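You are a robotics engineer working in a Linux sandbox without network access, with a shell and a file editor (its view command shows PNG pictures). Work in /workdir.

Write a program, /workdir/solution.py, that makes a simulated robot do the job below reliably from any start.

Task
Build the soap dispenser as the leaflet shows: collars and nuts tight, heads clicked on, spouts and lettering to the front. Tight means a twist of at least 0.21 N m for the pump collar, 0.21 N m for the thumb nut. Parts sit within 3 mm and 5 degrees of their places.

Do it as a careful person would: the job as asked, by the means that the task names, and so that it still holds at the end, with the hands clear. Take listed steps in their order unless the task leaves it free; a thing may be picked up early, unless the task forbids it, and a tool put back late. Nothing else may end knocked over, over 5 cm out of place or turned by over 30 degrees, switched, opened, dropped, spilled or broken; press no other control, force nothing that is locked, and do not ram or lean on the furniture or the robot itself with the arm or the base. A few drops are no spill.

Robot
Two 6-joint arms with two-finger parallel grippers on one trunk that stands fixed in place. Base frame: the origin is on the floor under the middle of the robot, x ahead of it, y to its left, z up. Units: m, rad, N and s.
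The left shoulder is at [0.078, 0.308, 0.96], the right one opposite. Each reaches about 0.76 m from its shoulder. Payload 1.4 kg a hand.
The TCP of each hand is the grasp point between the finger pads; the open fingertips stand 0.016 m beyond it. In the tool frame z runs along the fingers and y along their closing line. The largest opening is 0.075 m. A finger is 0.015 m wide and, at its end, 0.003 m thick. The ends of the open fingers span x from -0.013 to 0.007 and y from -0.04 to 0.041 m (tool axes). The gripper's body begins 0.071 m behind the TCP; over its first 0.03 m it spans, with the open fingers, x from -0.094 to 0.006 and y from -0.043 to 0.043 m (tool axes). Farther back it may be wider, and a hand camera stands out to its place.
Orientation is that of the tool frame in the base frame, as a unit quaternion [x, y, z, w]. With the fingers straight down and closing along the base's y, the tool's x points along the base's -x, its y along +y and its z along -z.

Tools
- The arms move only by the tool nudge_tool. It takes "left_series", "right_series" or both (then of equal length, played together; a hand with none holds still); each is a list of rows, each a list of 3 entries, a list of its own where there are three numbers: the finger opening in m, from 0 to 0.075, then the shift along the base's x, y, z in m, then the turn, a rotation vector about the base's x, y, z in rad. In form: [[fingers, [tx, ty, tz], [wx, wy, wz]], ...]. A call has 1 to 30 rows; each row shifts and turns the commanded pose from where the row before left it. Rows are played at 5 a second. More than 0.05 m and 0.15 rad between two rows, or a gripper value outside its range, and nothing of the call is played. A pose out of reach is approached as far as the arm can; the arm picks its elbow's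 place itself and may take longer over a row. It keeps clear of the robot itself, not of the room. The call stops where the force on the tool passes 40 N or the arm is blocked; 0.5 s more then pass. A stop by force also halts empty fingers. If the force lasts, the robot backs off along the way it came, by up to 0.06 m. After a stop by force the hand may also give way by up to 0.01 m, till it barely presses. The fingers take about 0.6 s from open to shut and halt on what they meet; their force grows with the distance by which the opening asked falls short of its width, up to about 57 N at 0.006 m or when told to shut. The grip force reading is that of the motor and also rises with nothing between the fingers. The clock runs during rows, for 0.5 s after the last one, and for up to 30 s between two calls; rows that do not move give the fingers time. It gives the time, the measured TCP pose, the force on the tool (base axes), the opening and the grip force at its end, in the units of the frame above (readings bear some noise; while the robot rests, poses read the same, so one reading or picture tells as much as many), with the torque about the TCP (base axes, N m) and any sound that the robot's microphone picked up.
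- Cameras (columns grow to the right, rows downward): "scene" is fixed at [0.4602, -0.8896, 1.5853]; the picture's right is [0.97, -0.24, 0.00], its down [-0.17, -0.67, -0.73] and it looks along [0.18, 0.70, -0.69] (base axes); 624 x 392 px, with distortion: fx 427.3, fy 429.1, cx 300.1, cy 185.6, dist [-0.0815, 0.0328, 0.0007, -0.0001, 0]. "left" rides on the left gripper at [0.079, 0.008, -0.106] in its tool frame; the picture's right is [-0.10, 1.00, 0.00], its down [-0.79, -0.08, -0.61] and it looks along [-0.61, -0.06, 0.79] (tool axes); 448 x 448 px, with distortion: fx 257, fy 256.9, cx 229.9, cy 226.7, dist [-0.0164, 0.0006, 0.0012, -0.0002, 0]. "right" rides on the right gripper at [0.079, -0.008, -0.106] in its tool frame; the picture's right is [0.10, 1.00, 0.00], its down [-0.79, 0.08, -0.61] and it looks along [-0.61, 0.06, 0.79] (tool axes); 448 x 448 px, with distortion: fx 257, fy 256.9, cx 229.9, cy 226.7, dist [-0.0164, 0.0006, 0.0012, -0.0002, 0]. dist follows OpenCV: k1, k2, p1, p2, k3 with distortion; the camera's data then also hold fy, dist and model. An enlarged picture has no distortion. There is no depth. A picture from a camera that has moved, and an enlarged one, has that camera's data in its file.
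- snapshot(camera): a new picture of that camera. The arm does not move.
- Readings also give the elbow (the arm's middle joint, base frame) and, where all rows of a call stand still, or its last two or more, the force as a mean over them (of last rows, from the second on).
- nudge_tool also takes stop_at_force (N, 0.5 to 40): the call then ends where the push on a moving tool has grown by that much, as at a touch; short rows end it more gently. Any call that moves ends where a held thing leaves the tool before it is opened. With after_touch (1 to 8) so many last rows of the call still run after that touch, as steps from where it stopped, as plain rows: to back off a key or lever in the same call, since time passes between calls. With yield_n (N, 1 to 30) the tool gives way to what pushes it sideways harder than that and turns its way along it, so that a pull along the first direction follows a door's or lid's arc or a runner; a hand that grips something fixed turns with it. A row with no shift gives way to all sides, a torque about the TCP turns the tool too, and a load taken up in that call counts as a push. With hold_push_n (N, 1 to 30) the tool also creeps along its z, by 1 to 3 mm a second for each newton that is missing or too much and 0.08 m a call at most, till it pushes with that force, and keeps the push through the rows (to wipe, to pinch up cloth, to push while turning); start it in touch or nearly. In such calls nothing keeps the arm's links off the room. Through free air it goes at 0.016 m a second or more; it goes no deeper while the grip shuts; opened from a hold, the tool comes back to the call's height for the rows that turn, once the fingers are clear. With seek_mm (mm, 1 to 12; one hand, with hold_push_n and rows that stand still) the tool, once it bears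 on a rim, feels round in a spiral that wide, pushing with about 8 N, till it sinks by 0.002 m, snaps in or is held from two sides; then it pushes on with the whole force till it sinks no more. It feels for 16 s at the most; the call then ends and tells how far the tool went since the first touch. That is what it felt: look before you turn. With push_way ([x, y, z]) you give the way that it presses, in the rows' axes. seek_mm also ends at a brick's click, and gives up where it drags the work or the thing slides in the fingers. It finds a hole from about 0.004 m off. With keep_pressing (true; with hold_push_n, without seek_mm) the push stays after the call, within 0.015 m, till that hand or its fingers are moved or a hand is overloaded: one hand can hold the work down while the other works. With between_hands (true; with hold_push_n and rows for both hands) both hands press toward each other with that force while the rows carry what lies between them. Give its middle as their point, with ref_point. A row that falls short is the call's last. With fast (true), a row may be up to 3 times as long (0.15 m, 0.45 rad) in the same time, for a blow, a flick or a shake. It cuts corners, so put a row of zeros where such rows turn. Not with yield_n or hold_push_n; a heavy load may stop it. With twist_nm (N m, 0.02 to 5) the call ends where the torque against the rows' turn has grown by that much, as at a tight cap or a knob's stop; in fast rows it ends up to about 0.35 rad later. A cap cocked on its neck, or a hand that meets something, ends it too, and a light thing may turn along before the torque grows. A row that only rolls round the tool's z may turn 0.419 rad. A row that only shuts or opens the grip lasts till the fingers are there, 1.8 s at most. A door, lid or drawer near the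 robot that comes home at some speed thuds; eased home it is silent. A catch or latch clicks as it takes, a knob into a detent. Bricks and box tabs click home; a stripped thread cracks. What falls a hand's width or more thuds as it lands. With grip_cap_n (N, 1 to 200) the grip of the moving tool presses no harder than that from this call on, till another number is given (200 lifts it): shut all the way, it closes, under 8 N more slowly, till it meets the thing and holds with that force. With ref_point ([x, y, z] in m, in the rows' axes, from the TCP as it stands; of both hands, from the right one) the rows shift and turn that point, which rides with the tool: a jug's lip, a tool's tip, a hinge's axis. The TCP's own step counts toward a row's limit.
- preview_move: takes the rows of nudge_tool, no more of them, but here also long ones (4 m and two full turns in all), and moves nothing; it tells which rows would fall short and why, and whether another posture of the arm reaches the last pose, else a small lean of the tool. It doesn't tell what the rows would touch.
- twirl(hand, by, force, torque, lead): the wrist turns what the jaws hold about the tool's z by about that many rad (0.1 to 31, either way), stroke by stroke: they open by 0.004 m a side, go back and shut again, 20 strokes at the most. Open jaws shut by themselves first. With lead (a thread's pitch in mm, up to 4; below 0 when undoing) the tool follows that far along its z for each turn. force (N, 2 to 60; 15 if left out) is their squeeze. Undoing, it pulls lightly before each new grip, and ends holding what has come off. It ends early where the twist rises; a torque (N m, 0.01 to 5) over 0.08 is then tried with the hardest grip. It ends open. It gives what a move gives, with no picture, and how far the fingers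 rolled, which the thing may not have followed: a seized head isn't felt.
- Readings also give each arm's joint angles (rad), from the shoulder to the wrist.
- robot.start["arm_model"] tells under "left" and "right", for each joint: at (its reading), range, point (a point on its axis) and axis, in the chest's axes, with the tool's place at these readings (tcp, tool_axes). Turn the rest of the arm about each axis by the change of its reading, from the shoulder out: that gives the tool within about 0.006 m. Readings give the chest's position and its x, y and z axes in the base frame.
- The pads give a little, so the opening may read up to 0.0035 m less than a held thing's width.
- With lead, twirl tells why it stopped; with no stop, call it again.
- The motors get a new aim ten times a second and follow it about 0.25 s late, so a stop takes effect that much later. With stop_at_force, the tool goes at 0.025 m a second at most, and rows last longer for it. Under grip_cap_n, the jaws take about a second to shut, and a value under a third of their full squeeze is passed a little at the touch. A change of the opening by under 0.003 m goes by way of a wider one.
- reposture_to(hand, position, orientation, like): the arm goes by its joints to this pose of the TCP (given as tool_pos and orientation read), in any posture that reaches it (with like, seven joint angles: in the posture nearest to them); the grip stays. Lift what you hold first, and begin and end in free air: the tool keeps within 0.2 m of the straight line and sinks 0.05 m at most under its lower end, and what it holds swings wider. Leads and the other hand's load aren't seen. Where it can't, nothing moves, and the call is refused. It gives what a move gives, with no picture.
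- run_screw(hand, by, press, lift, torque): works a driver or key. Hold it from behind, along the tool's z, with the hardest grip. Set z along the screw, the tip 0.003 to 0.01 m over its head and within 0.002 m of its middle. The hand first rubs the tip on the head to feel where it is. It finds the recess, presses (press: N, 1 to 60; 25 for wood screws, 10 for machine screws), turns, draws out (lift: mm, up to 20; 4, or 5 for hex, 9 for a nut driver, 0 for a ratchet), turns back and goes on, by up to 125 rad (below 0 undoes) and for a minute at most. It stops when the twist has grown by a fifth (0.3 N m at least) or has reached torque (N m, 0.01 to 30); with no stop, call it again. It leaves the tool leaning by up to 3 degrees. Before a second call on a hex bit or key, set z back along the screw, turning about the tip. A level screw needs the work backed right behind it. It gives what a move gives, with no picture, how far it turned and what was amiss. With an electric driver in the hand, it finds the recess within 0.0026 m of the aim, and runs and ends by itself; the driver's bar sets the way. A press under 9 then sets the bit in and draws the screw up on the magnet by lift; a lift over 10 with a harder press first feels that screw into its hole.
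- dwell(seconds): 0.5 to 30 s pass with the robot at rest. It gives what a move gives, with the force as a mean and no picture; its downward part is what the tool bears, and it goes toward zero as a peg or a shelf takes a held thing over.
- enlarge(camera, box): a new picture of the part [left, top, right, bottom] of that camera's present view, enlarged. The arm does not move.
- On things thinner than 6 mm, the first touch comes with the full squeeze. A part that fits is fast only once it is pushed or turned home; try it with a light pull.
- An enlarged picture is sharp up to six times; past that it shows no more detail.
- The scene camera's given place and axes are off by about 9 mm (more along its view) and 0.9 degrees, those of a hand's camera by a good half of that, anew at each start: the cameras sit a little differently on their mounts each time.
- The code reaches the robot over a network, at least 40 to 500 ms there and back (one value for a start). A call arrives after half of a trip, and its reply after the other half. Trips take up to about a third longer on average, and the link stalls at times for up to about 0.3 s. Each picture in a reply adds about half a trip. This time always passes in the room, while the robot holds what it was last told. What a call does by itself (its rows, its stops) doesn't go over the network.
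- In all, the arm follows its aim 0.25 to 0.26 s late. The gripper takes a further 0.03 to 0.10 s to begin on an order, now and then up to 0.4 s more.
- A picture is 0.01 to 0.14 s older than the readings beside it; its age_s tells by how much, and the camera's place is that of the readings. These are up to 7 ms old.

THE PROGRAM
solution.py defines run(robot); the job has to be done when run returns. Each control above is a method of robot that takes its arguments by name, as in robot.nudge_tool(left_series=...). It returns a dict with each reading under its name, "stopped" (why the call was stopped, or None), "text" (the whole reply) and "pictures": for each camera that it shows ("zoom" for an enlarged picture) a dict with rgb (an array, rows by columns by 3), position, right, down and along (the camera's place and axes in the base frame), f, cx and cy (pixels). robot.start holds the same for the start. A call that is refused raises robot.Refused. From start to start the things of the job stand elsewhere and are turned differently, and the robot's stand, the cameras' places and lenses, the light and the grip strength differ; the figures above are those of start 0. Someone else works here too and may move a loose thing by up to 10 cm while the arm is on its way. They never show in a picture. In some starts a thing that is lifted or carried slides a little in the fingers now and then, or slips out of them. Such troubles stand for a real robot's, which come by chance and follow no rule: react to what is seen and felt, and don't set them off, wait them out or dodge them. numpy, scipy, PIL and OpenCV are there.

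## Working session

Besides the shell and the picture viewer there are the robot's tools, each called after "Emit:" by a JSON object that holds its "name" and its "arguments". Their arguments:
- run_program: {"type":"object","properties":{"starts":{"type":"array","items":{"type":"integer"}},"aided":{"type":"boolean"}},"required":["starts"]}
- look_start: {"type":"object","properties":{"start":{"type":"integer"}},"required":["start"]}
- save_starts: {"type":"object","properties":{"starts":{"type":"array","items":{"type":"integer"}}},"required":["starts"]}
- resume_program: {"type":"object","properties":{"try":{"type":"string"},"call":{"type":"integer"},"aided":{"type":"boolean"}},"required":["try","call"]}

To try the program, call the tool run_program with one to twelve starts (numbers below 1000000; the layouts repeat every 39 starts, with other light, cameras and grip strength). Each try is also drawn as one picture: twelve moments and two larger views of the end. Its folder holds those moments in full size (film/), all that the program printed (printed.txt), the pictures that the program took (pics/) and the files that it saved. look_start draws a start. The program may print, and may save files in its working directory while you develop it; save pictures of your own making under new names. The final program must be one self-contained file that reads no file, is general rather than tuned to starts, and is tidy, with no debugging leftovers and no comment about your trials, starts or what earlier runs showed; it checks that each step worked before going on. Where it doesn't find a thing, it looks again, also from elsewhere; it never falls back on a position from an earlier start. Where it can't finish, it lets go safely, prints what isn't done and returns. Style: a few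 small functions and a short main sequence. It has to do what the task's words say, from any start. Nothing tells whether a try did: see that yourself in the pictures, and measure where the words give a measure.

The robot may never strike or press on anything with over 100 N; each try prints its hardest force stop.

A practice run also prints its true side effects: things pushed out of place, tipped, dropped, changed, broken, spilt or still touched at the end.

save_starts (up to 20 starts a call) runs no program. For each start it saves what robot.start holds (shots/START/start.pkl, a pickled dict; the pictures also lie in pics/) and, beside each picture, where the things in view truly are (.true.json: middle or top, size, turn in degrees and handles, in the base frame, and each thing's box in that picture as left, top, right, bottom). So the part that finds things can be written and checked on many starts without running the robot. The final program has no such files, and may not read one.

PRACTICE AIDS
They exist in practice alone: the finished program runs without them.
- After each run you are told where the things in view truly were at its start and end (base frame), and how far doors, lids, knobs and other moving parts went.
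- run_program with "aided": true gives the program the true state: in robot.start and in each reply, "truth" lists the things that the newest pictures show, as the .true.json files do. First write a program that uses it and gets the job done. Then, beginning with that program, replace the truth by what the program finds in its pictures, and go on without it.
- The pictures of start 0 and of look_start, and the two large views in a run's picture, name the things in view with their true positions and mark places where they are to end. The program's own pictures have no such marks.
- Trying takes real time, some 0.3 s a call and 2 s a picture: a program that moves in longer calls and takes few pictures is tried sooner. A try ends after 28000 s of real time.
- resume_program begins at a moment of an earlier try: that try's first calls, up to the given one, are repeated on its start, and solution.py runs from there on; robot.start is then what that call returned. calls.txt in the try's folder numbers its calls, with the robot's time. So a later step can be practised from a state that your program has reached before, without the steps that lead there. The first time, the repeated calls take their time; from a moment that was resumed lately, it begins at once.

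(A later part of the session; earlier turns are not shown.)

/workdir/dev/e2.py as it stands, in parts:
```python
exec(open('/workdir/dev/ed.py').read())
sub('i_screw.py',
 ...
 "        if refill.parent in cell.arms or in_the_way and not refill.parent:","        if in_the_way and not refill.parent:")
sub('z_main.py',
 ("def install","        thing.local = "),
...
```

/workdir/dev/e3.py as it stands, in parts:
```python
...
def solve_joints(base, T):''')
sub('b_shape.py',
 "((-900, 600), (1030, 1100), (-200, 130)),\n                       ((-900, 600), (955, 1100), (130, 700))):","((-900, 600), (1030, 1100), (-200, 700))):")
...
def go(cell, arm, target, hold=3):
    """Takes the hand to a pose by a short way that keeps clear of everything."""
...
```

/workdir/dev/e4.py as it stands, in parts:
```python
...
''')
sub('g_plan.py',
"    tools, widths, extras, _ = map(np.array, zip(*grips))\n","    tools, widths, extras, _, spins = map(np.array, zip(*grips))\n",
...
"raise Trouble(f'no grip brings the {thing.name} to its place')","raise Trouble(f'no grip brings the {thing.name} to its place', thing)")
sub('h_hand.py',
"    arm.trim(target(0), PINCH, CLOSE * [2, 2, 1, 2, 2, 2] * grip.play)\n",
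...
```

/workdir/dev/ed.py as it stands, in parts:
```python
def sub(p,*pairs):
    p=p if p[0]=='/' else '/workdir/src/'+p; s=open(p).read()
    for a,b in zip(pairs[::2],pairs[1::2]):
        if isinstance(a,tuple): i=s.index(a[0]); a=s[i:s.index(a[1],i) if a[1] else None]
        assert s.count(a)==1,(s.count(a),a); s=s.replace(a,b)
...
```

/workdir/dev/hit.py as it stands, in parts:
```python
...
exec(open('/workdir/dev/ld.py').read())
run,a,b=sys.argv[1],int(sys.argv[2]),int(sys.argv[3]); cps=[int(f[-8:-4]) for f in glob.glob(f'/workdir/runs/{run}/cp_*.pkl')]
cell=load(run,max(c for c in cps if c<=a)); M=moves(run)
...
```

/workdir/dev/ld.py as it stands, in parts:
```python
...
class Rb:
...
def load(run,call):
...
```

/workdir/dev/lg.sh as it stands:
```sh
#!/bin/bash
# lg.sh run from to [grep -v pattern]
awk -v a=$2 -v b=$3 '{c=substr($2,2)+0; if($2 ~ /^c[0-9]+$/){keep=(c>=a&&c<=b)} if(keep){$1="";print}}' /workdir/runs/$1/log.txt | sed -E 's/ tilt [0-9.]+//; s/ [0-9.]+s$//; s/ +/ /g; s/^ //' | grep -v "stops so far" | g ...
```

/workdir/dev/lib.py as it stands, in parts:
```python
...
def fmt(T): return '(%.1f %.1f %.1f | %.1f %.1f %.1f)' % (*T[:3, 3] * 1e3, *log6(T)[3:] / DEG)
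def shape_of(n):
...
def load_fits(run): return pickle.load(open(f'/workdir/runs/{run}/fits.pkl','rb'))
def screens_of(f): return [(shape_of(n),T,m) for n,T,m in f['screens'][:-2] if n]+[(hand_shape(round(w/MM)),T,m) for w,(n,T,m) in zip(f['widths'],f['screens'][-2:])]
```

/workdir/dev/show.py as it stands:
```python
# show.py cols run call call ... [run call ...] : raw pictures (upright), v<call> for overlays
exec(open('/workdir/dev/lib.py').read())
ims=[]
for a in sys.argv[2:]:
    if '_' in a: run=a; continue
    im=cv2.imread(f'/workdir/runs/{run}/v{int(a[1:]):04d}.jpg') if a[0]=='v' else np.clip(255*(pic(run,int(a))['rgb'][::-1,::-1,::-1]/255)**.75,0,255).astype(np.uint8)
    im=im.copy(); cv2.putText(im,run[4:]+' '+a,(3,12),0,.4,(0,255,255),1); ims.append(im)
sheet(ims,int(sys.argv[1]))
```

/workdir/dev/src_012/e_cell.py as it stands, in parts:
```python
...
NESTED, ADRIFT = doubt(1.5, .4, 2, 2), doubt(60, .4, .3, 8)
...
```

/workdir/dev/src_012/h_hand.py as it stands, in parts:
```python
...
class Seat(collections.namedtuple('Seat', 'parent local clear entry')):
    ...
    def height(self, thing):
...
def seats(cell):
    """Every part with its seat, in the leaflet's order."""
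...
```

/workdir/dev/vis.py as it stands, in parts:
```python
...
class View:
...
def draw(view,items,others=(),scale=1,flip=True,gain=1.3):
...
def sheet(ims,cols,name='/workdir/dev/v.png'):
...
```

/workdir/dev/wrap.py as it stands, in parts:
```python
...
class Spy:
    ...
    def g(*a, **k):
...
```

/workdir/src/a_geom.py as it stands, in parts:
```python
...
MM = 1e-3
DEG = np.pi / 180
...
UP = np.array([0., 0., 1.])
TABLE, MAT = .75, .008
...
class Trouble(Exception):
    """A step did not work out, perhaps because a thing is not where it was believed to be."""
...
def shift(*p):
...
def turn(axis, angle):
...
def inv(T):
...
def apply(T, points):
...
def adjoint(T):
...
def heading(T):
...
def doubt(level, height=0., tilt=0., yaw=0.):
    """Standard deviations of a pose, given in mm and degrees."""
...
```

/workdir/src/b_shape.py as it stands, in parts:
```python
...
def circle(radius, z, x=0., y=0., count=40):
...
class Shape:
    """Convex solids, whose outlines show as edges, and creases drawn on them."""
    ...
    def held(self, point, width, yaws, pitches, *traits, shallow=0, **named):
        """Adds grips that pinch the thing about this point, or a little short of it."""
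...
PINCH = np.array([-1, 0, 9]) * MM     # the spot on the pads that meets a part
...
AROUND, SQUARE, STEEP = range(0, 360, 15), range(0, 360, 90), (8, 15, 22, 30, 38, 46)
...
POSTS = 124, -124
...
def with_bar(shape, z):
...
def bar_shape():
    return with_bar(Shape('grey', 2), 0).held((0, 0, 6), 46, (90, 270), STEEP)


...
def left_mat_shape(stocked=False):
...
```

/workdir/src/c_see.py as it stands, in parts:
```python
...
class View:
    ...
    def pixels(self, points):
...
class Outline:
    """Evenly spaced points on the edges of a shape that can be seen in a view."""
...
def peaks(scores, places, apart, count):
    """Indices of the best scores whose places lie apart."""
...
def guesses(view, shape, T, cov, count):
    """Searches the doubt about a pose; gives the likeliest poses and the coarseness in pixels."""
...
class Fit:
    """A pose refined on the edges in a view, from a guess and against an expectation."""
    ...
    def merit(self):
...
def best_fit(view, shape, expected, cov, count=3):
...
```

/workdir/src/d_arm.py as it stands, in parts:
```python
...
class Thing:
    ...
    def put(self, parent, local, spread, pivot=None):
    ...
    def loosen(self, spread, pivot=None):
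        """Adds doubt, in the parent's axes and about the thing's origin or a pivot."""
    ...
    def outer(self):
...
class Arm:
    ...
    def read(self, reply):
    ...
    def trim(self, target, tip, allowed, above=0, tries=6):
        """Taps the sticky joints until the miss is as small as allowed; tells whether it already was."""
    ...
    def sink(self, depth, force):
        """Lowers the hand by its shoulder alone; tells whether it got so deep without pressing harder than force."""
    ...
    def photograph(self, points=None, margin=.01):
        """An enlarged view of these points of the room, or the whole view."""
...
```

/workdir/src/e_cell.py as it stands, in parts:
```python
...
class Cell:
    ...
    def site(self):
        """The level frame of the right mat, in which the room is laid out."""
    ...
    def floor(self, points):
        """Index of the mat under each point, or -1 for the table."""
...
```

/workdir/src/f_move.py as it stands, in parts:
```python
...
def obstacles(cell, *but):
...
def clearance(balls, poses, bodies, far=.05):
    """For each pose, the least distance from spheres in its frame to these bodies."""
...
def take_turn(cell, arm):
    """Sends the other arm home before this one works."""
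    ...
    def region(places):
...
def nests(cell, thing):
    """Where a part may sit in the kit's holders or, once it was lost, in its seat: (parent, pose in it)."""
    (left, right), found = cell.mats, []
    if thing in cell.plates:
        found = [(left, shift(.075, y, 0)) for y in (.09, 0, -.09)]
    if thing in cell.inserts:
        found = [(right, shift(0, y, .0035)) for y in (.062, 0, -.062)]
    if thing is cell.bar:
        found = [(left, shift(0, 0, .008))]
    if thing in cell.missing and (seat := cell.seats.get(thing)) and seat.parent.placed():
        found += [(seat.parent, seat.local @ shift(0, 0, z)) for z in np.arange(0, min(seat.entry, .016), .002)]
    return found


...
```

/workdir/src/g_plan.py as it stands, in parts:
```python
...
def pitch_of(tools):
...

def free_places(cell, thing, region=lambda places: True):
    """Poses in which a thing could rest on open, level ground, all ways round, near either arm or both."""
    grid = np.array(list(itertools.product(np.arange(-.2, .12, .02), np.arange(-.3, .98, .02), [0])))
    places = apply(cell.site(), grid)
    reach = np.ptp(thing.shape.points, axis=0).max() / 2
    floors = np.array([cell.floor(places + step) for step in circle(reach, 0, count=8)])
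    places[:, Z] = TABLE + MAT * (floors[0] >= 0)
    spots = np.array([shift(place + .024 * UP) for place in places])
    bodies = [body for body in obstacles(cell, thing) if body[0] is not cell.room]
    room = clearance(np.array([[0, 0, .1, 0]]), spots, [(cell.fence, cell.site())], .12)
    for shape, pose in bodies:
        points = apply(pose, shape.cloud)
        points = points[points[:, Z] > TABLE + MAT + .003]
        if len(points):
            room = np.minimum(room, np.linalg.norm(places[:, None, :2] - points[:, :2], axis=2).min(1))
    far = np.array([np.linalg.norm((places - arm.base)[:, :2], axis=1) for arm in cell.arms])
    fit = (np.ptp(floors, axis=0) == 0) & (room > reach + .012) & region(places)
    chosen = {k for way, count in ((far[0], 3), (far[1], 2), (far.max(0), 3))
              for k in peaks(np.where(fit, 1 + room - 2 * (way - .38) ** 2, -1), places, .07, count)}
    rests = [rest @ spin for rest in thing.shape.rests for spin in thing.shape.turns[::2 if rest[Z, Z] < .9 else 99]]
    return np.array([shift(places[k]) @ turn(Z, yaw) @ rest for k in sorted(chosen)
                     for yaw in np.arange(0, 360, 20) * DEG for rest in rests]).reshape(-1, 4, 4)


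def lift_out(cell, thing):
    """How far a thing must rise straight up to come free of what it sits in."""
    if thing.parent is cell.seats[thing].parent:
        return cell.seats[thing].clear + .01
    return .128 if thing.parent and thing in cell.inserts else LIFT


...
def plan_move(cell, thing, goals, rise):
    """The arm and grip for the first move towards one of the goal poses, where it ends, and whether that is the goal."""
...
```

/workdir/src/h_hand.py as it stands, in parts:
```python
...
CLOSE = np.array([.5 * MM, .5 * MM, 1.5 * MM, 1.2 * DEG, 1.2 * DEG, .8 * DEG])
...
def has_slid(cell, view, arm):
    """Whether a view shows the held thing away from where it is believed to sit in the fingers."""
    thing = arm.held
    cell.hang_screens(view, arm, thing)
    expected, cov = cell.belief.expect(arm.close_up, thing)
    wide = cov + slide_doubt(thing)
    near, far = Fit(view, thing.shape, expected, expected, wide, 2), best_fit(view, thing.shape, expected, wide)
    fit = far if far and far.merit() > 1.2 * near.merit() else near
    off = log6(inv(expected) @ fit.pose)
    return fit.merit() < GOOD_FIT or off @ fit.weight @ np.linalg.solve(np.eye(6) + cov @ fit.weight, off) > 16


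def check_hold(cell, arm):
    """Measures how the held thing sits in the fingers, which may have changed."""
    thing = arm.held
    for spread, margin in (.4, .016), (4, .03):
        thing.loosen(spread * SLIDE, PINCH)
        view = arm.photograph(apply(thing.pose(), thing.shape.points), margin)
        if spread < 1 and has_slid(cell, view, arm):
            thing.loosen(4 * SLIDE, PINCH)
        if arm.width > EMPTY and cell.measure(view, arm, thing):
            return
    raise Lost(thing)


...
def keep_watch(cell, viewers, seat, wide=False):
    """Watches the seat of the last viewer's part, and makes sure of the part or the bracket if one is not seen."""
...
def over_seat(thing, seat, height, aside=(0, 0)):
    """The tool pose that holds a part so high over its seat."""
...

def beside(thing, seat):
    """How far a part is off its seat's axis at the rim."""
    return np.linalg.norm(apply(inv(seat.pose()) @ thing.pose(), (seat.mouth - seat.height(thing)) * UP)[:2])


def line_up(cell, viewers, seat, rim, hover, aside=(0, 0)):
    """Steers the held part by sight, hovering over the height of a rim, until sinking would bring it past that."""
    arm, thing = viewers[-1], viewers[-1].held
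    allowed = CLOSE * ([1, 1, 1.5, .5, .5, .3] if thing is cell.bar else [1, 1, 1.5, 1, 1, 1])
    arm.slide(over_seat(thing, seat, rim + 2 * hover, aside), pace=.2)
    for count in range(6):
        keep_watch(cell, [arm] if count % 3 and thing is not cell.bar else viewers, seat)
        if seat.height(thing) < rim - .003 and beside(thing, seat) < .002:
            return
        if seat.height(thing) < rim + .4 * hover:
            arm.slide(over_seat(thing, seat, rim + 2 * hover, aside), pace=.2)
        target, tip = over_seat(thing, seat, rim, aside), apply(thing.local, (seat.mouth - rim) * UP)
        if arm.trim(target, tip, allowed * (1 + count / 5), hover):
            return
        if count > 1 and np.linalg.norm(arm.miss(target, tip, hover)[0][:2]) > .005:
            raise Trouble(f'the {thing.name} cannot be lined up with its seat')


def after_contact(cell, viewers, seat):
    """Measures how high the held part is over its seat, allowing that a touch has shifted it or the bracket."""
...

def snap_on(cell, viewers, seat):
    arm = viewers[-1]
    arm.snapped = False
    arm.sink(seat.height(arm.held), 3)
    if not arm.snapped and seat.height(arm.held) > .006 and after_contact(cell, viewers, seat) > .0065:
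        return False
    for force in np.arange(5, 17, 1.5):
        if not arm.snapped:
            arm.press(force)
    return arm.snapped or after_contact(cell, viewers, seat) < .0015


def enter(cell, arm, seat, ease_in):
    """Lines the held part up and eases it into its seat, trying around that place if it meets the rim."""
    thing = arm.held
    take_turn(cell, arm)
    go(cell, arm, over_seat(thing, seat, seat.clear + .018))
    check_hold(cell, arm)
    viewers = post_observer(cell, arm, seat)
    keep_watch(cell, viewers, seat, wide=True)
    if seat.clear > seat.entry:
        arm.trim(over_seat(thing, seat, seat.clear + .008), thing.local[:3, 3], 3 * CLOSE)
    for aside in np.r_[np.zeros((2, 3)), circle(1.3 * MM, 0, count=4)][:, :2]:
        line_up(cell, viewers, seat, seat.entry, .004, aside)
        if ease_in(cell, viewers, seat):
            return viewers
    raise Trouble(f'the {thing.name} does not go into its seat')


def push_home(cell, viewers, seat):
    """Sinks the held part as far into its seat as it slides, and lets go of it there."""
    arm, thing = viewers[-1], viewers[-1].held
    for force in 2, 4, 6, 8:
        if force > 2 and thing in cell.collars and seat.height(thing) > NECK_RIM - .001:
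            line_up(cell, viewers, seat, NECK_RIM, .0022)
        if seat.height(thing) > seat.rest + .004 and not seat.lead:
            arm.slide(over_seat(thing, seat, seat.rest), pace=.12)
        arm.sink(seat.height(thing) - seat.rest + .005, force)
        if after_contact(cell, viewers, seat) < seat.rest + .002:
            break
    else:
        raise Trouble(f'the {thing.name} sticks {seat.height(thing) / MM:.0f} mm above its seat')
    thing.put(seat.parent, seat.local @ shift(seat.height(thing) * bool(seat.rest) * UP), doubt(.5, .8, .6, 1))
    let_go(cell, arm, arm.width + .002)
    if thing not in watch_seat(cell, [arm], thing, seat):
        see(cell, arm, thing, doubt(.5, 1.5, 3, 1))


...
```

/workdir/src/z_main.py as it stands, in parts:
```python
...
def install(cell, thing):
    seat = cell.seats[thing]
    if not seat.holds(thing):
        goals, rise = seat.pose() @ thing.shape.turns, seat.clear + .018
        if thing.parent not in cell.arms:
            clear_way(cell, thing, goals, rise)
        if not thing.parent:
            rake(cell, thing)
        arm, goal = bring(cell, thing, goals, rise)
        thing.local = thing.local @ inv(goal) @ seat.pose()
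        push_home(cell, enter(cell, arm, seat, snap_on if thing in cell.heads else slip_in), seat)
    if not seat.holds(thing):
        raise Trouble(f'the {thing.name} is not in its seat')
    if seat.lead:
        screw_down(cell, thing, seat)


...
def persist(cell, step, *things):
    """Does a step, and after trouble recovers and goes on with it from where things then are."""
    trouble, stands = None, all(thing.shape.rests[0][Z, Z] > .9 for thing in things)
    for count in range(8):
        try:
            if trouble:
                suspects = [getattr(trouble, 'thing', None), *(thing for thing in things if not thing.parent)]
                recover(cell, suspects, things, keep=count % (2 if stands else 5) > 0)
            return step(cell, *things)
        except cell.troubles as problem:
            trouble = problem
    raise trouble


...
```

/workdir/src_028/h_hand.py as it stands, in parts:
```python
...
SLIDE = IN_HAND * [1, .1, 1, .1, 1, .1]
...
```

```bash
cd /workdir; grep -h -A1 "SLID" runs/03[57]_*/log.txt | grep " fit " | sed -E 's/.*fit . //; s/tint.*moved//; s/ [0-9.]+s$//; s/truth \[[^]]*\]//' | awk '{a=$(NF-3); if (a>5 || a<-5) print}' | sort | cut -c1-100; grep -h -c SLID runs/03[57]_*/log.txt | tr '\n' ' '; echo; head -3 runs/037_start21/printed.txt;  n=$(grep -m1 "FAILED insert" runs/037_start21/log.txt | awk '{print substr($2,2)}'); dev/lg.sh 037_start21 $((n-22)) $((n+1)) "plate|purple|orange|settle" 125
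```

```text
collar 1 OK sc 0.46  (2.72 1.89 -5.51 | 5.43 -5.83 -0.04)  tilt 7
collar 1 OK sc 0.56  (-1.86 0.19 5.58 | 1.04 11.20 -0.22)  tilt 1
collar 3 OK sc 0.49  (-2.50 0.05 5.28 | 0.25 11.45 -0.05)  tilt 1
collar 3 OK sc 0.50  (2.73 1.59 -3.61 | 5.27 -9.37 -0.02)  tilt 11
green plate OK sc 0.47  (1.86 0.14 -0.73 | 0.09 6.73 0.38)  tilt 2
green plate OK sc 0.48  (2.13 0.38 -1.28 | 0.09 11.05 0.22)  tilt 0
green plate OK sc 0.50  (1.71 0.30 -1.02 | 0.04 9.89 0.04)  tilt 0
green plate OK sc 0.52  (1.31 0.23 -0.82 | 0.12 9.10 0.23)  tilt 0
insert 1 OK sc 0.31  (-18.87 -10.33 0.69 | -5.10 9.13 0.61)  tilt 1
orange plate OK sc 0.48  (1.39 0.48 -0.28 | 0.31 13.27 1.76)  tilt 0
orange plate OK sc 0.57  (-3.71 0.02 -1.27 | -0.29 28.44 0.50)  tilt 1
orange plate OK sc 0.59  (-2.10 0.05 -0.14 | -0.51 13.88 -1.09)  tilt 0
orange plate OK sc 0.59  (2.63 0.72 -0.02 | 0.49 12.80 0.01)  tilt 0
1 2 1 1 0 0 3 0 1 1 0 2 1 1 1 1 4 1 2 3 1 2 3 0 
c469 insert 1: the right arm was stopped in row 3 (right hand): the held thing left the tool; the command
c561 recover: cannot find the insert 1
c651 recover: cannot find the insert 1
c447 fit l bracket OK sc 0.41 tint 0.98 n 840 sur 8.3 moved (1.37 1.64 0.05 | 0.01 0.03 0.18) truth [-7.4 5.8 1. ]
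c447 fit l green refill OK sc 0.46 tint 0.91 n 261 sur 4.3 moved (0.19 -0.31 -0.47 | 0.38 0.04 -0.73) truth [-9.3 4.9 0.3]
c447 SEAT green refill True (0.2 -0.2 -0.4 | 0.4 0.0 -0.7) sd [0.4 0.4 0.5] true [468. 83. 817.] yaw -81
c447 CHECKPOINT green refill
c447 plan insert 1 right w13 z126 yaw 1 pitch 45 slack 0.94 -> yaw 40 pitch 46 slack 1.14 final
c447 pick right insert 1
c450 fit r insert 1 OK sc 0.43 tint 0.96 n 233 sur 2.4 moved (-4.05 -0.04 -1.54 | 0.10 -0.23 0.66) truth [-3.1 13.3 -0.2]
c452 fit r insert 1 OK sc 0.35 tint 1.00 n 233 sur 2.2 moved (-0.05 -1.78 -0.72 | 0.02 0.08 -0.15) truth [-2.6 11.9 -0.3]
c455 trim 3 (-2.42 -1.93 -3.69 | 0.02 0.37 -0.35) -> (0.69 -0.28 1.87 | 0.56 -0.60 0.22)
c455 trim 0 (0.69 -0.28 1.87 | 0.56 -0.60 0.22)
c455 trim 0 (0.69 -0.28 1.87 | 0.56 -0.60 0.22)
c456 grip 0.0 -> 10.8 54N
c458 fit r insert 1 OK sc 0.38 tint 0.57 n 193 sur 6.7 moved (5.19 -1.84 0.29 | -0.76 -0.35 0.04) truth [-5.2 12.5 0.4]
c458 enter right
c460 fit r insert 1 OK sc 0.34 tint 0.64 n 195 sur 0.3 moved (0.28 0.25 -0.04 | 0.09 -0.05 0.02) truth [-10.5 2. 1.6]
c460 post_observer right
c462 fit l bracket OK sc 0.30 tint 0.92 n 454 sur 1.3 moved (0.21 -0.41 0.37 | 0.00 -0.21 -0.31) truth [-7.5 5.5 1. ]
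c462 fit l green refill OK sc 0.26 tint 0.97 n 71 sur 1.4 moved (0.11 -0.24 -0.67 | 0.05 -0.00 0.02) truth [-8.8 4.4 0. ]
c462 fit l insert 1 BAD sc 0.18 tint 1.00 n 97 sur 0.7 moved (0.00 0.00 0.00 | 0.00 0.00 0.00) truth [-10.3 1.9 1.6]
c463 fit r bracket OK sc 0.27 tint 1.00 n 51 sur 1.0 moved (-0.07 -2.28 -0.47 | -0.22 0.05 -0.11) truth [-7.2 5.1 0.9]
c463 fit r green refill OK sc 0.40 tint 0.67 n 37 sur 0.3 moved (0.03 0.13 -0.01 | -0.11 0.00 -0.06) truth [-8.8 4.5 0.2]
c463 fit r insert 1 OK sc 0.33 tint 0.60 n 119 sur 0.3 moved (-0.01 -0.01 -0.06 | -0.02 0.07 -0.00) truth [-10.7 2.6 2.6]
c463 SEAT insert 1 True (-2.5 6.9 129.4 | 0.3 0.3 0.6) sd [1.2 0.8 1. ] true [468. 91. 963.] yaw -51
c464 trim 1 (3.58 -6.38 -8.96 | -0.21 -0.36 -0.62) -> (-0.26 -1.49 -3.14 | 0.83 -0.21 -1.09)
c466 fit l green refill BAD sc 0.07 tint 0.97 n 162 sur 4.3 moved (0.00 0.00 0.00 | 0.00 0.00 0.00) truth [-12.8 2.5 -0.8]
c466 fit l insert 1 BAD sc 0.23 tint 1.00 n 146 sur 3.8 moved (0.00 0.00 0.00 | 0.00 0.00 0.00) truth [-9.9 10.2 -1.2]
c467 fit r green refill OK sc 0.32 tint 1.00 n 79 sur 6.6 moved (-0.79 4.77 1.23 | 0.35 -0.05 0.27) truth [-13. 3. -0.7]
c467 fit r insert 1 BAD sc 0.19 tint 0.88 n 215 sur 10.6 moved (0.00 0.00 0.00 | 0.00 0.00 0.00) truth [-8.5 8.1 -2.4]
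c467 SEAT insert 1 False (36.9 13.9 94.3 | 3.9 -7.8 -0.8) sd [1.2 0.9 0.9] true [494. 94. 932.] yaw -52
c468 SLID insert 1
c468 fit r insert 1 OK sc 0.31 tint 0.89 n 190 sur 1.9 moved (-18.87 -10.33 0.69 | -5.10 9.13 0.61) truth [-15.2 3.1 -4.1]
c469 STOPPED stopped in row 3 (right hand): the held thing left the tool; the commanded pose is now the measured one
c469 > heard: thud
c469 > stopped in row 3 (right hand): the held thing left the tool; the commanded pose is now the measured one
c469 TROUBLE in enter the right arm was stopped in row 3 (right hand): the held thing left the tool; the commanded pose is no
c469 FAILED insert 1 : the right arm was stopped in row 3 (right hand): the held thing left the tool; the commanded pose is n
c469 recover
c469 withdraw left
```

```bash
cd /workdir; dev/lg.sh 037_start21 470 500 "settle|withdraw" 125 | head -24; python3 dev/show.py 4 037_start21 v460 v462 v463 v466; ls runs/037_start21/ runs/036_start86 | grep -v "^v0\|^cp_"; grep -h "fit . insert" runs/03[57]_*/log.txt | wc -l
```

```text
c471 grip 67.2 -> 67.3 0N
c477 lose insert 1
c477 check_bracket
c480 fit l bracket OK sc 0.32 tint 0.97 n 614 sur 1.2 moved (0.31 0.23 0.35 | -0.23 -0.10 -0.24) truth [-7.7 7. 0.9]
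c480 find_again insert 1
c482 discover l insert 1 none
c484 discover l insert 1 none
c487 discover r insert 1 none
c489 discover r insert 1 none
c489 comb
c492 discover l insert 1 none
c494 discover l insert 1 none
c496 discover l insert 1 none
c498 discover l insert 1 none
runs/036_start86:
calls.txt
film.png
fits.pkl
log.txt
moves.pkl
printed.txt
solution.py

runs/037_start21/:
calls.txt
film.png
fits.pkl
log.txt
moves.pkl
printed.txt
solution.py
v1028.jpg
4519
```

View /workdir/dev/v.png

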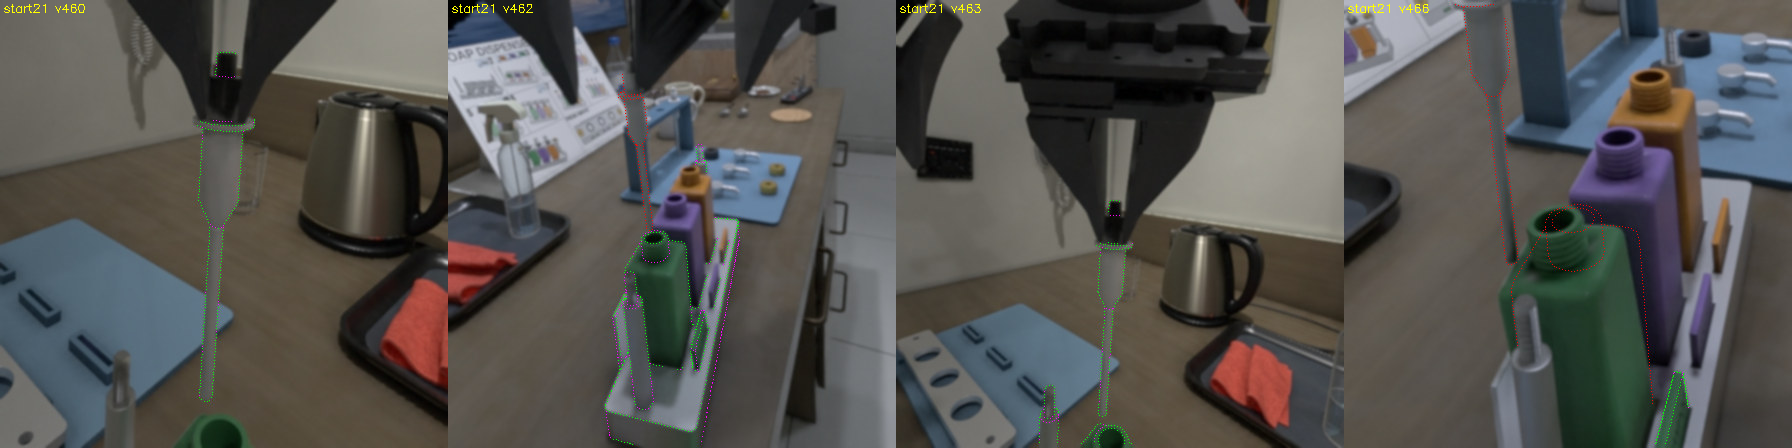

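```bash
cd /workdir; for d in runs/02[2-9]_* runs/03[0-7]_*; do [ -f $d/log.txt ] && grep -h "FAILED" $d/log.txt | sed -E "s/.*FAILED //; s/stopped in row.*hand\): //; s/; the command.*//; s/[0-9]+ mm//" | uniq | head -3 | cut -c1-80 | sed "s|^|${d:5:3}_${d:14} |"; done | grep -v "no grip brings\|cannot find" | head -60
```

```text
022_41 collar 1 : lost sight of the collar 1
022_42 purple refill : the fingers do not get around the purple refill
022_42 purple refill : the left arm was stopped: the arm was blocked
022_42 purple refill : the left arm was stopped: the force on the tool passed its limit
022_43 make_room : the left arm was stopped: out of reach
022_43 make_room : lost sight of the bracket
022_43 make_room : the fingers do not get around the bracket
022_46 purple refill : the fingers do not get around the purple refill
022_46 purple refill : the purple refill sticks  above its seat
022_46 insert 3 : lost sight of the insert 3
022_49 collar 2 : the fingers do not get around the collar 2
025_40 make_room : the fingers do not get around the orange refill
025_40 green refill : lost sight of the bracket
025_40 green refill : the left hand has no free way
025_42 purple refill : the fingers do not get around the purple refill
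025_42 collar 3 : the collar 3 sticks  above its seat
025_42 nut 2 : lost sight of the nut 2
025_43 nut 1 : the fingers do not get around the nut 1
025_43 nut 1 : the nut 1 does not go into its seat
025_51 nut 1 : the fingers do not get around the nut 1
025_52 purple refill : the fingers do not get around the purple refill
025_52 purple refill : the purple refill does not go into its seat
025_52 purple refill : the left arm was the force on the tool passed its limit at 42 N 
025_55 collar 2 : the collar 2 sticks  above its seat
025_55 nut 1 : lost sight of the nut 1
025_56 make_room : the left hand has no free way
025_56 recover : the left hand has no free way
025_58 green refill : the left hand has no free way
025_58 recover : the left arm was the arm was blocked (forearm on something outside)
025_58 green refill : the fingers do not get around the green refill
028_39 orange refill : the orange refill is not where it should be
028_39 collar 3 : the collar 3 sticks  above its seat
028_40 orange plate : the orange plate cannot be lined up with its seat
028_40 orange plate : the left hand has no free way
028_41 collar 1 : the collar 1 is not where it should be
028_45 purple refill : the purple refill cannot be lined up with its seat
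028_45 insert 1 : the insert 1 is not where it should be
028_45 lock bar : the lock bar cannot be lined up with its seat
028_48 lock bar : the lock bar cannot be lined up with its seat
028_50 lock bar : the lock bar cannot be lined up with its seat
028_52 head 2 : the head 2 is not where it should be
028_53 collar 1 : the collar 1 is not where it should be
028_56 green plate : the green plate sticks  above its seat
028_56 green plate : the left arm was the force on the tool passed its limit at 40 N (t
028_56 lock bar : the lock bar sticks  above its seat
028_57 orange plate : the orange plate does not go into its seat
028_57 orange plate : the left hand has no free way
028_57 recover : the left arm was the arm was blocked (forearm on something outside)
028_58 lock bar : the lock bar cannot be lined up with its seat
028_58 nut 1 : the nut 1 cannot be lined up with its seat
028_58 nut 1 : the right hand has no free way
035_40 green refill : the green refill cannot be lined up with its seat
035_40 collar 2 : the collar 2 is not where it should be
035_44 collar 2 : the collar 2 is not where it should be
035_52 lock bar : the lock bar cannot be lined up with its seat
035_52 recover : there is no room to put the lock bar aside
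035_53 lock bar : the lock bar cannot be lined up with its seat
035_81 orange plate : the orange plate does not go into its seat
035_82 orange plate : the orange plate cannot be lined up with its seat
035_86 collar 2 : the collar 2 is not where it should be
```

```bash
cd /workdir; ls -d runs/*/pics 2>/dev/null | tail -5; find runs -name "*.json" | wc -l; grep -n "def pic" -A10 dev/lib.py; sed -n '141p;145p' runs/037_start28/calls.txt | cut -c1-200; cat src/i_screw.py
```

```text
runs/002_start0/pics
0
43:def picfile(run,call):
44-    run=run if '/' in run else '/workdir/runs/'+run
45-    calls=[int(l.split()[0]) for l in open(run+'/calls.txt') if 'enlarge' in l]; fs=sorted(glob.glob(run+'/pics/*_zoom.png'),key=lambda f:int(f.split('/')[-1].split('_')[0]))
46-    return fs[len(fs)-len(calls)+calls.index(call)]
47:def pic(run,call):
48-    import json; f=picfile(run,call); d=json.load(open(f[:-3]+'json')); d['rgb']=cv2.imread(f)[...,::-1].copy(); return d
49-def fmt(T): return '(%.1f %.1f %.1f | %.1f %.1f %.1f)' % (*T[:3, 3] * 1e3, *log6(T)[3:] / DEG)
50-def shape_of(n):
51-    w=n.split()
52-    if w[-1]=='plate': return plate_shape(w[0])
53-    if w[-1]=='refill': return refill_shape(w[0])
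54-    return {'bracket':bracket_shape,'insert':insert_shape,'collar':collar_shape,'lock':bar_shape,'nut':nut_shape,'head':head_shape,'left':left_mat_shape,'right':right_mat_shape}[w[0]]()
55-import functools; shape_of=functools.lru_cache(None)(shape_of)
56-def load_fits(run): return pickle.load(open(f'/workdir/runs/{run}/fits.pkl','rb'))
57-def screens_of(f): return [(shape_of(n),T,m) for n,T,m in f['screens'][:-2] if n]+[(hand_shape(round(w/MM)),T,m) for w,(n,T,m) in zip(f['widths'],f['screens'][-2:])]
141 282.8 s enlarge
145 293.6 s enlarge


# ---------------------------------------------------------------- threads and catches

LIGHT_GRIP = 10     # N; it slips before a thread can suffer
TIGHT = .4          # N m beyond the joints' friction


def stroke_poses(cell, arm, thing, pitch):
    """The tool poses, clockwise about a round part's axis, through which a hand can turn it."""
    grip = thing.shape.grips[0]
    point = apply(thing.pose() @ grip.tool, PINCH)
    yaws = np.arctan2(*(point - arm.base)[1::-1]) + np.arange(100, -101, -10) * DEG
    tools = np.array([hand_at(point, yaw, pitch) @ shift(-PINCH) for yaw in yaws])
    free = (arm.slack(tools) > .1) & (clearance(hand_balls(grip.width + .014), tools, obstacles(cell, thing)) > -.003)
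    return tools[11 - np.cumprod(free[10::-1]).sum():10 + np.cumprod(free[10:]).sum()]


def stroke(arm, tools, drop, press, pace):
    """Turns what the fingers hold through these poses, pressing on it as it drops."""
    tools = np.array([shift(-depth * UP) for depth in np.linspace(0, drop, len(tools))]) @ tools
    arm.follow(solve_joints(arm.base, tools[1:]), pace, lead=arm.pushing(-press * UP), fast=pace > 1)


def take_hold(arm, thing, force):
    arm.grip(0, force)
    if not -.004 < arm.width - thing.shape.grips[0].width < .002:
        raise Trouble(f'the fingers have missed the {thing.name}')


def gauge(cell, arm, thing, seat, height, spread=.7):
    """Measures how high a part sits on its thread, given about how high it should."""
    for more in 1, 4:
        thing.put(seat.parent, seat.local @ shift(height * UP), doubt(.15 * more, spread * more, .3 * more ** 2))
        cell.bracket.loosen(doubt(1, .05, .05, .3) * more)
        if {thing} < watch_seat(cell, [arm], thing, seat):
            return seat.height(thing)
    raise Lost(thing)


def swing_back(cell, arm, thing, pitch, share, height):
    """Lets go of a part, turns the hand back to a share of its stroke and gauges the part; gives the stroke from there."""
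    seat = cell.seats[thing]
    arm.relax(thing.shape.grips[0].width + .014)
    thing.local = seat.local @ shift(height * UP)
    tools, before = stroke_poses(cell, arm, thing, pitch), centre(thing)
    if len(tools) < 4:
        raise Trouble(f'the hand has no room to turn the {thing.name}')
    now, goal = np.argmin([np.linalg.norm(gap(arm.pose(), tool)[3:]) for tool in tools]), int(share * len(tools))
    arm.sweep(tools[np.linspace(now, goal, abs(goal - now) + 1, dtype=int)], pace=2.2, fast=True)
    gauge(cell, arm, thing, seat, height)
    tools = shift(centre(thing) - before) @ tools[goal:]
    arm.trim(tools[0], PINCH, CLOSE * [5, 5, 1.6, 3, 3, 5], tries=3)
    return tools


def tighten(arm, thing, friction):
    """Turns a part on in small steps with the hardest grip; tells whether that took the twist of a tight one."""
    take_hold(arm, thing, 200)
    step = shift(centre(thing)) @ turn(Z, -3 * DEG) @ shift(-centre(thing))
    for count in range(18):
        arm.send([solve_joints(arm.base, step @ arm.command)] * 2)
        if arm.twist > friction + TIGHT or (count > 4 and arm.twist < friction + .08):
            break
    return arm.twist > friction + TIGHT


def screw_down(cell, thing, seat):
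    """Runs a part down its thread stroke by stroke and tightens it."""
    arm, pitch = max(itertools.product(cell.arms, np.array([15, 22, 30, 38]) * DEG),
                     key=lambda way: len(stroke_poses(cell, way[0], thing, way[1])) - 15 * way[1])
    tools, width = stroke_poses(cell, arm, thing, pitch), thing.shape.grips[0].width
    if len(tools) < 4:
        raise Trouble(f'no hand can turn the {thing.name}')
    reach_around(cell, arm, thing, Grip(inv(thing.pose()) @ tools[0], width))
    drop, heights, twists, tight = seat.lead * (len(tools) - 1) / 36, [], [.1], False
    for _ in range(int(seat.height(thing) / drop * 1.5) + 12):
        heights.append(max(seat.height(thing), 0))
        tools, left = tools[:max(int(heights[-1] / seat.lead * 36) + 4, 6)], max(heights[-1] - drop, 0)
        take_hold(arm, thing, LIGHT_GRIP)
        stroke(arm, tools, heights[-1] - left, 1.5, 1.5)
        twists.append(arm.twist)
        if left < .5 * MM or (len(heights) > 4 and heights[-5] - heights[-1] < drop):
            swing_back(cell, arm, thing, pitch, .4, left)
            if tight := tighten(arm, thing, np.clip(np.median(twists), .08, .25)):
                break
        tools = swing_back(cell, arm, thing, pitch, 0, left)
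    arm.relax(width + .014)
    height = gauge(cell, arm, thing, seat, seat.height(thing))
    arm.slide(backed_off(arm.pose(), .06))
    if not tight or height > .0018:
        raise Trouble(f'the {thing.name} is not tight, {height / MM:.0f} mm above its seat')
```

```bash
cd /workdir; cat > dev/unj.py <<'E'
exec(open('/workdir/dev/ld.py').read())
def unjpg(run,call):
    im=cv2.imread(f'/workdir/runs/{run}/v{call:04d}.jpg')[::-1,::-1].copy(); F=[f for f in load_fits(run) if f['pic']==call]
    d=(im.astype(int)-cv2.medianBlur(im,3)); dots=(np.ptp(d,axis=2)>70)
    clean=np.where(cv2.dilate(dots.astype(np.uint8),np.ones((3,3)))[...,None]>0,cv2.medianBlur(im,3),im)
    v=View(dict(f=900,cx=0,cy=0,rgb=np.ones((9,9,3))))
    U=np.concatenate([v.pixels(apply(T,Outline(v,shape_of(f['name']),T,.5,False).points))/900 for f in F for T in [f['pose'] if f['pose'] is not None else f['exp']]]); U=U[(abs(U)<1).all(1)]
    best=(0,); D=cv2.GaussianBlur(dots.astype(np.float32),(0,0),1)
    def rate(f):
        lo=U.min(0)*f-448; P=np.round(U*f-lo).astype(int); L=np.zeros(P.max(0)[::-1]+449,np.float32); L[P[:,1],P[:,0]]=1
        _,s,_,at=cv2.minMaxLoc(cv2.matchTemplate(L,D,cv2.TM_CCORR)); return s,f,*(-lo-at)
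    best=max(map(rate,np.geomspace(250,1600,120))); best=max(map(rate,best[1]*np.linspace(.985,1.015,31)))
    return View(dict(f=best[1],cx=best[2],cy=best[3],rgb=255*(clean[...,::-1]/255)**(1/.75))),F
E
cat > /tmp/t4.py <<'E'
exec(open('/workdir/dev/unj.py').read())
ims=[]
for call in 141,145,148,160,178:
    v,F=unjpg('037_start28',call); f=[f for f in F if 'plate' in f['name']][-1]; v.screens=screens_of(f); sh=shape_of(f['name'])
    lever=adjoint(shift(0,0,.024)); wide=f['cov']+(lever*(4*SLIDE)**2@lever.T if call>141 else 0)+np.diag(doubt(.2,.2,.1,.1)**2)
    a=best_fit(v,sh,f['exp'],f['cov']); print(call,'f',round(v.focus),'narrow %.2f n %d'%(a.merit(),a.count))
    P,step=guesses(v,sh,f['exp'],wide,6); fs=[Fit(v,sh,p,f['exp'],wide,1.2*step) for p in P]
    for x in fs: print('   sc %.2f merit %.2f n %d sur %.1f'%(x.score,x.merit(),x.count,x.surprise),fmt(inv(f['exp'])@x.pose))
    ims.append(draw(v,[(sh,max(fs,key=Fit.merit).pose)]))
sheet(ims[1:],4)
E
timeout 250 python3 /tmp/t4.py
```

```text
141 f 835 narrow 0.45 n 375
   sc 0.48 merit 0.43 n 386 sur 0.5 (-1.7 -0.1 -1.5 | -0.6 3.0 -0.0)
   sc 0.49 merit 0.45 n 375 sur 10.3 (-4.0 -0.0 -1.2 | -0.7 28.6 -0.5)
   sc 0.33 merit 0.29 n 414 sur 12.3 (2.8 0.4 -3.2 | 1.4 -20.2 2.6)
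   sc 0.46 merit 0.44 n 394 sur 0.6 (-0.7 -0.1 -1.8 | -0.4 -3.9 0.2)
   sc 0.32 merit 0.28 n 424 sur 18.8 (5.1 0.6 -4.3 | 1.9 -27.1 2.9)
   sc 0.48 merit 0.43 n 386 sur 0.5 (-1.7 -0.1 -1.5 | -0.6 3.0 -0.0)
145 f 506 narrow 0.23 n 44
   sc 0.19 merit 0.07 n 96 sur 0.9 (6.0 -0.7 -1.1 | -0.0 -5.0 -0.3)
   sc 0.30 merit 0.30 n 47 sur 0.1 (0.1 0.2 0.8 | -0.0 -1.6 0.2)
   sc 0.30 merit 0.30 n 47 sur 0.1 (0.1 0.2 0.8 | -0.0 -1.6 0.2)
   sc 0.18 merit 0.07 n 95 sur 0.9 (6.0 -0.7 -1.0 | 0.0 -4.9 -0.4)
   sc 0.19 merit 0.07 n 96 sur 0.9 (6.0 -0.7 -1.1 | -0.0 -5.1 -0.3)
   sc 0.00 merit 0.00 n 0 sur 0.0 (-4.2 1.2 11.6 | 0.1 -4.3 0.1)
148 f 1450 narrow 0.16 n 112
   sc 0.08 merit 0.04 n 198 sur 7.4 (5.2 0.3 13.8 | 0.0 -13.2 0.4)
   sc 0.21 merit 0.21 n 34 sur 1.3 (-7.0 -0.1 0.3 | 0.0 0.3 -0.0)
   sc 0.24 merit 0.20 n 102 sur 5.2 (0.6 -0.3 -13.4 | 0.0 1.1 0.1)
   sc 0.07 merit 0.04 n 191 sur 3.6 (5.6 0.3 8.0 | 0.0 -13.4 -0.1)
   sc 0.25 merit 0.25 n 152 sur 2.0 (1.8 0.2 3.5 | -0.1 -5.3 0.8)
   sc 0.14 merit 0.05 n 281 sur 6.1 (5.3 0.3 13.3 | 0.0 1.7 -0.3)
160 f 1445 narrow 0.26 n 163
   sc 0.17 merit 0.17 n 41 sur 0.7 (-7.2 0.0 -0.1 | 0.0 0.5 -0.1)
   sc 0.26 merit 0.26 n 159 sur 0.3 (3.3 0.0 3.4 | -0.0 -3.1 -0.1)
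   sc 0.16 merit 0.16 n 42 sur 1.7 (-11.1 0.1 1.6 | 0.0 0.5 -0.0)
   sc 0.26 merit 0.26 n 162 sur 0.2 (3.3 0.0 3.4 | -0.0 -3.0 -0.1)
   sc 0.12 merit 0.05 n 185 sur 3.5 (9.2 -0.1 11.3 | -0.1 -19.5 -0.4)
   sc 0.22 merit 0.22 n 184 sur 0.4 (3.7 0.0 -4.6 | 0.0 -3.0 -0.1)
178 f 1446 narrow 0.26 n 107
   sc 0.27 merit 0.26 n 107 sur 0.3 (1.1 -0.0 -0.0 | 0.0 -1.1 -0.3)
   sc 0.20 merit 0.20 n 82 sur 0.3 (1.1 -0.0 -0.1 | 0.0 -1.1 -0.3)
   sc 0.10 merit 0.04 n 99 sur 2.0 (-3.6 0.1 7.2 | 0.0 7.6 -0.1)
   sc 0.20 merit 0.20 n 85 sur 0.3 (1.1 -0.0 -0.1 | 0.0 -1.1 -0.3)
   sc 0.20 merit 0.20 n 84 sur 0.3 (1.1 -0.0 -0.1 | 0.0 -1.1 -0.3)
   sc 0.07 merit 0.03 n 109 sur 2.0 (7.5 0.0 0.6 | -0.1 -13.5 -0.1)
```

```bash
cd /workdir; cat > /tmp/e1.py <<'E'
exec(open('/workdir/dev/ed.py').read())
sub('b_shape.py', """    return with_bar(Shape('grey', 2), 0).held((0, 0, 6), 46, (90, 270), STEEP)""",
"""    return with_bar(Shape('grey', 2), 0).held((0, 0, 6), 46, (90, 270), STEEP).held((0, 0, 9), 46, (90, 270), STEEP, 1.5)""")
sub('g_plan.py', ("def free_places(", "def lift_out("), '''def open_ground(cell, thing, places, reach):
    """The height of the ground at places, and the room around them, which is none unless it is level within a reach."""
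    floors = np.array([cell.floor(places + step) for step in circle(reach, 0, count=8)])
    spots = np.array([shift(*place[:2], TABLE + .03) for place in places])
    room = clearance(np.array([[0, 0, .1, 0]]), spots, [(cell.fence, cell.site())], .12)
    for shape, pose in obstacles(cell, thing):
        points = apply(pose, shape.cloud)
        points = points[points[:, Z] > TABLE + MAT + .003]
        if len(points) and shape is not cell.room:
            room = np.minimum(room, np.linalg.norm(places[:, None, :2] - points[:, :2], axis=2).min(1))
    level = (np.ptp(floors, axis=0) == 0) & (apply(inv(cell.site()), places)[:, X] > -.26)
    return TABLE + MAT * (floors[0] >= 0), room * level


def free_places(cell, thing, region=lambda places: True):
    """Poses in which a thing could rest on open, level ground, all ways round, near either arm or both."""
    long = thing is cell.bar
    places = apply(cell.site(), list(itertools.product(np.arange(-.25 if long else -.2, .12, .02), np.arange(-.3, .98, .02), [0])))
    reach = .04 if long else np.ptp(thing.shape.points, axis=0).max() / 2
    places[:, Z], room = open_ground(cell, thing, places, reach)
    far = np.array([np.linalg.norm((places - arm.base)[:, :2], axis=1) for arm in cell.arms])
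    yaws = [turn(Z, heading(cell.site()) * long + yaw) for yaw in np.arange(0, 360, 20) * DEG]
    fit = np.tile((room > reach + .012) & region(places), (len(yaws), 1))
    for (row, yaw), along in itertools.product(zip(fit, yaws), np.array([-.11, -.055, .055, .11] * long)):
        if row.any():
            heights, around = open_ground(cell, thing, places[row] + along * yaw[:3, Y], reach)
            row[row] = (heights == places[row, Z]) & (around > reach + .005)
    chosen = {k for way, count in ((far[0], 3), (far[1], 2), (far.max(0), 3))
              for k in peaks(np.where(fit.any(0), 1 + room - 2 * (way - .38) ** 2, -1), places, .07, count)}
    rests = [rest @ spin for rest in thing.shape.rests for spin in thing.shape.turns[::2 if rest[Z, Z] < .9 else 99]]
    poses = [shift(places[k]) @ yaw @ rest for k in sorted(chosen) for yaw in itertools.compress(yaws, fit[:, k]) for rest in rests]
    if long:
        mat, nest = nests(cell, thing)[0]
        poses += list(mat.pose() @ nest @ thing.shape.turns)
    return np.reshape(poses, (-1, 4, 4))


def lift_out(''')
sub('h_hand.py',
'''    thing = arm.held
    for spread, margin in (.4, .016), (4, .03):
        thing.loosen(spread * SLIDE, PINCH)
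        view = arm.photograph(apply(thing.pose(), thing.shape.points), margin)
        if spread < 1 and has_slid(cell, view, arm):
            thing.loosen(4 * SLIDE, PINCH)
''','''    thing = arm.held
    slide = SLIDE * [1, 1, 1, 1, .3 if thing in cell.plates else 1, 1]
    for spread, margin in (.4, .016), (4, .03):
        thing.loosen(spread * slide, PINCH)
        view = arm.photograph(apply(thing.pose(), thing.shape.points), margin)
        if spread < 1 and has_slid(cell, view, arm):
            thing.loosen(4 * slide, PINCH)
''',
'"""Measures how the held thing sits in the fingers, which may have changed."""',
'"""Measures how the held thing sits in the fingers, which may have changed; a plate\'s lean hardly shows from there."""',
'def line_up(cell, viewers, seat, rim, hover, aside=(0, 0)):','def line_up(cell, viewers, seat, rim, hover, aside=(0, 0), end=0):',
'apply(thing.local, (seat.mouth - rim) * UP)\n        if arm.trim(target, tip, allowed * (1 + count / 5), hover):',
'apply(thing.local, end + (seat.mouth - rim) * UP)\n        if arm.trim(target, tip, allowed * (1 + count / (10 if thing is cell.bar else 5)), hover):',
'def snap_on(', '''def slip_on(cell, viewers, seat):
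    """Sinks the bar over both studs; while one end stays on top of its stud, it is lined up again with the other left on."""
    arm, bar, ends = viewers[-1], cell.bar, np.outer(POSTS, [0, MM, 0])
    lifts = lambda: apply(inv(seat.pose()) @ bar.pose(), ends)[:, Z] - seat.entry
    for swing in 0, 0, .3, -.3, None:
        arm.sink(max(lifts().max(), 0) + .004, 2)
        after_contact(cell, viewers, seat)
        if swing is None or (lifts() < -.002).sum() != 1:
            return lifts().max() < -.002
        end = ends[lifts().argmax()]
        on, up = shift(seat.entry * UP - end), shift(seat.entry * UP + end)
        lean = on @ turn(Z, swing * DEG) @ inv(on) @ up @ turn(X, .003 / end[Y]) @ inv(up)
        line_up(cell, viewers, seat._replace(local=seat.local @ lean), seat.entry, .0015, end=end)


def dip_in(cell, viewers, seat):
    """Feels the tip of an insert's tube into the bottle's neck."""
    arm, thing = viewers[-1], viewers[-1].held
    for aside in around(4 * MM):
        keep_watch(cell, viewers, seat)
        arm.trim(over_seat(thing, seat, seat.clear, aside), thing.local[:3, 3], 3 * CLOSE, .009)
        if arm.sink(seat.height(thing) - seat.clear + .008, 2):
            return
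        thing.loosen(SLIDE, PINCH)
        arm.slide(shift(.012 * UP) @ arm.pose(), pace=.2)
    raise Trouble(f'the {thing.name} does not go into its bottle')


def snap_on(''',
'def beside(', '''def around(radius):
    """Where to try a seat: twice at its middle, then around that."""
    return np.r_[np.zeros((2, 3)), circle(radius, 0, count=4)][:, :2]


def beside(''',
'def enter(cell, arm, seat, ease_in):','def enter(cell, arm, seat):',
'''    thing = arm.held
    take_turn(cell, arm)
    go(cell, arm, over_seat(thing, seat, seat.clear + .018))''','''    thing = arm.held
    ease_in = snap_on if thing in cell.heads else slip_on if thing is cell.bar else slip_in
    take_turn(cell, arm)
    go(cell, arm, over_seat(thing, seat, seat.clear + .018))''',
'''    if seat.clear > seat.entry:
''','''    if thing in cell.inserts:
        dip_in(cell, viewers, seat)
    elif seat.clear > seat.entry:
''',
'for aside in np.r_[np.zeros((2, 3)), circle(1.3 * MM, 0, count=4)][:, :2]:','for aside in around(1.3 * MM):',
'''    else:
        raise Trouble(f'the {thing.name} sticks {seat.height(thing) / MM:.0f} mm above its seat')
    thing.put(seat.parent, seat.local @ shift(seat.height(thing) * bool(seat.rest) * UP), doubt(.5, .8, .6, 1))
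''','''    left = seat.height(thing) - seat.rest
    if left > .002 and (seat.lead or thing is cell.bar or left > seat.entry - .004):
        raise Trouble(f'the {thing.name} sticks {left / MM:.0f} mm above its seat')
    thing.put(seat.parent, seat.local @ shift(seat.height(thing) * bool(seat.rest) * UP), doubt(.5, .8, .6, 1) * max(left / .002, 1))
''')
sub('z_main.py', "enter(cell, arm, seat, snap_on if thing in cell.heads else slip_in)", "enter(cell, arm, seat)",
"keep=count % (2 if stands else 5) > 0", "keep=count % 2 or not stands")
E
cat dev/ed.py; python3 /tmp/e1.py; cat > /tmp/t5.py <<'E'
exec(open('/workdir/dev/ld.py').read())
for run,call in ('037_start24',989),('037_start56',1229),('037_start57',1061),('037_start20',None),('037_start25',None):
    call=call or int(sorted(glob.glob(f'/workdir/runs/{run}/cp_*'))[13][-8:-4])
    cell=load(run,call); cell.mats[0].shape=left_mat_shape(); bar=cell.bar; seat=cell.seats[bar]; t=time.time()
    P=free_places(cell,bar); print(run,len(P),np.unique(P[:,:3,3].round(3),axis=0).tolist(),'%.1fs'%(time.time()-t))
    for k in range(3):
        try: a,g,e,f=plan_move(cell,bar,seat.pose()@bar.shape.turns,.059)
        except Trouble as x: print(x); break
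        print('  ',a.name,apply(g.tool,PINCH)[2].round(4),round(pitch_of(e@g.tool)/DEG),fmt(e),f)
        if f: break
        bar.put(None,e,NESTED); a.held=None
    print('  refill',len(free_places(cell,cell.refills[0])),'nut',len(free_places(cell,cell.nuts[0])))
E
python3 /tmp/t5.py
```

```text
def sub(p,*pairs):
    p=p if p[0]=='/' else '/workdir/src/'+p; s=open(p).read()
    for a,b in zip(pairs[::2],pairs[1::2]):
        if isinstance(a,tuple): i=s.index(a[0]); a=s[i:s.index(a[1],i) if a[1] else None]
        assert s.count(a)==1,(s.count(a),a); s=s.replace(a,b)
    open(p,'w').write(s)Traceback (most recent call last):
  File "/tmp/t5.py", line 1, in <module>
    exec(open('/workdir/dev/ld.py').read())
    ~~~~^^^^^^^^^^^^^^^^^^^^^^^^^^^^^^^^^^^
  File "<string>", line 2, in <module>
  File "<string>", line 3, in <module>
  File "/workdir/src/g_plan.py", line 84
    def lift_out(def lift_out(cell, thing):
                 ^^^
SyntaxError: invalid syntax
```

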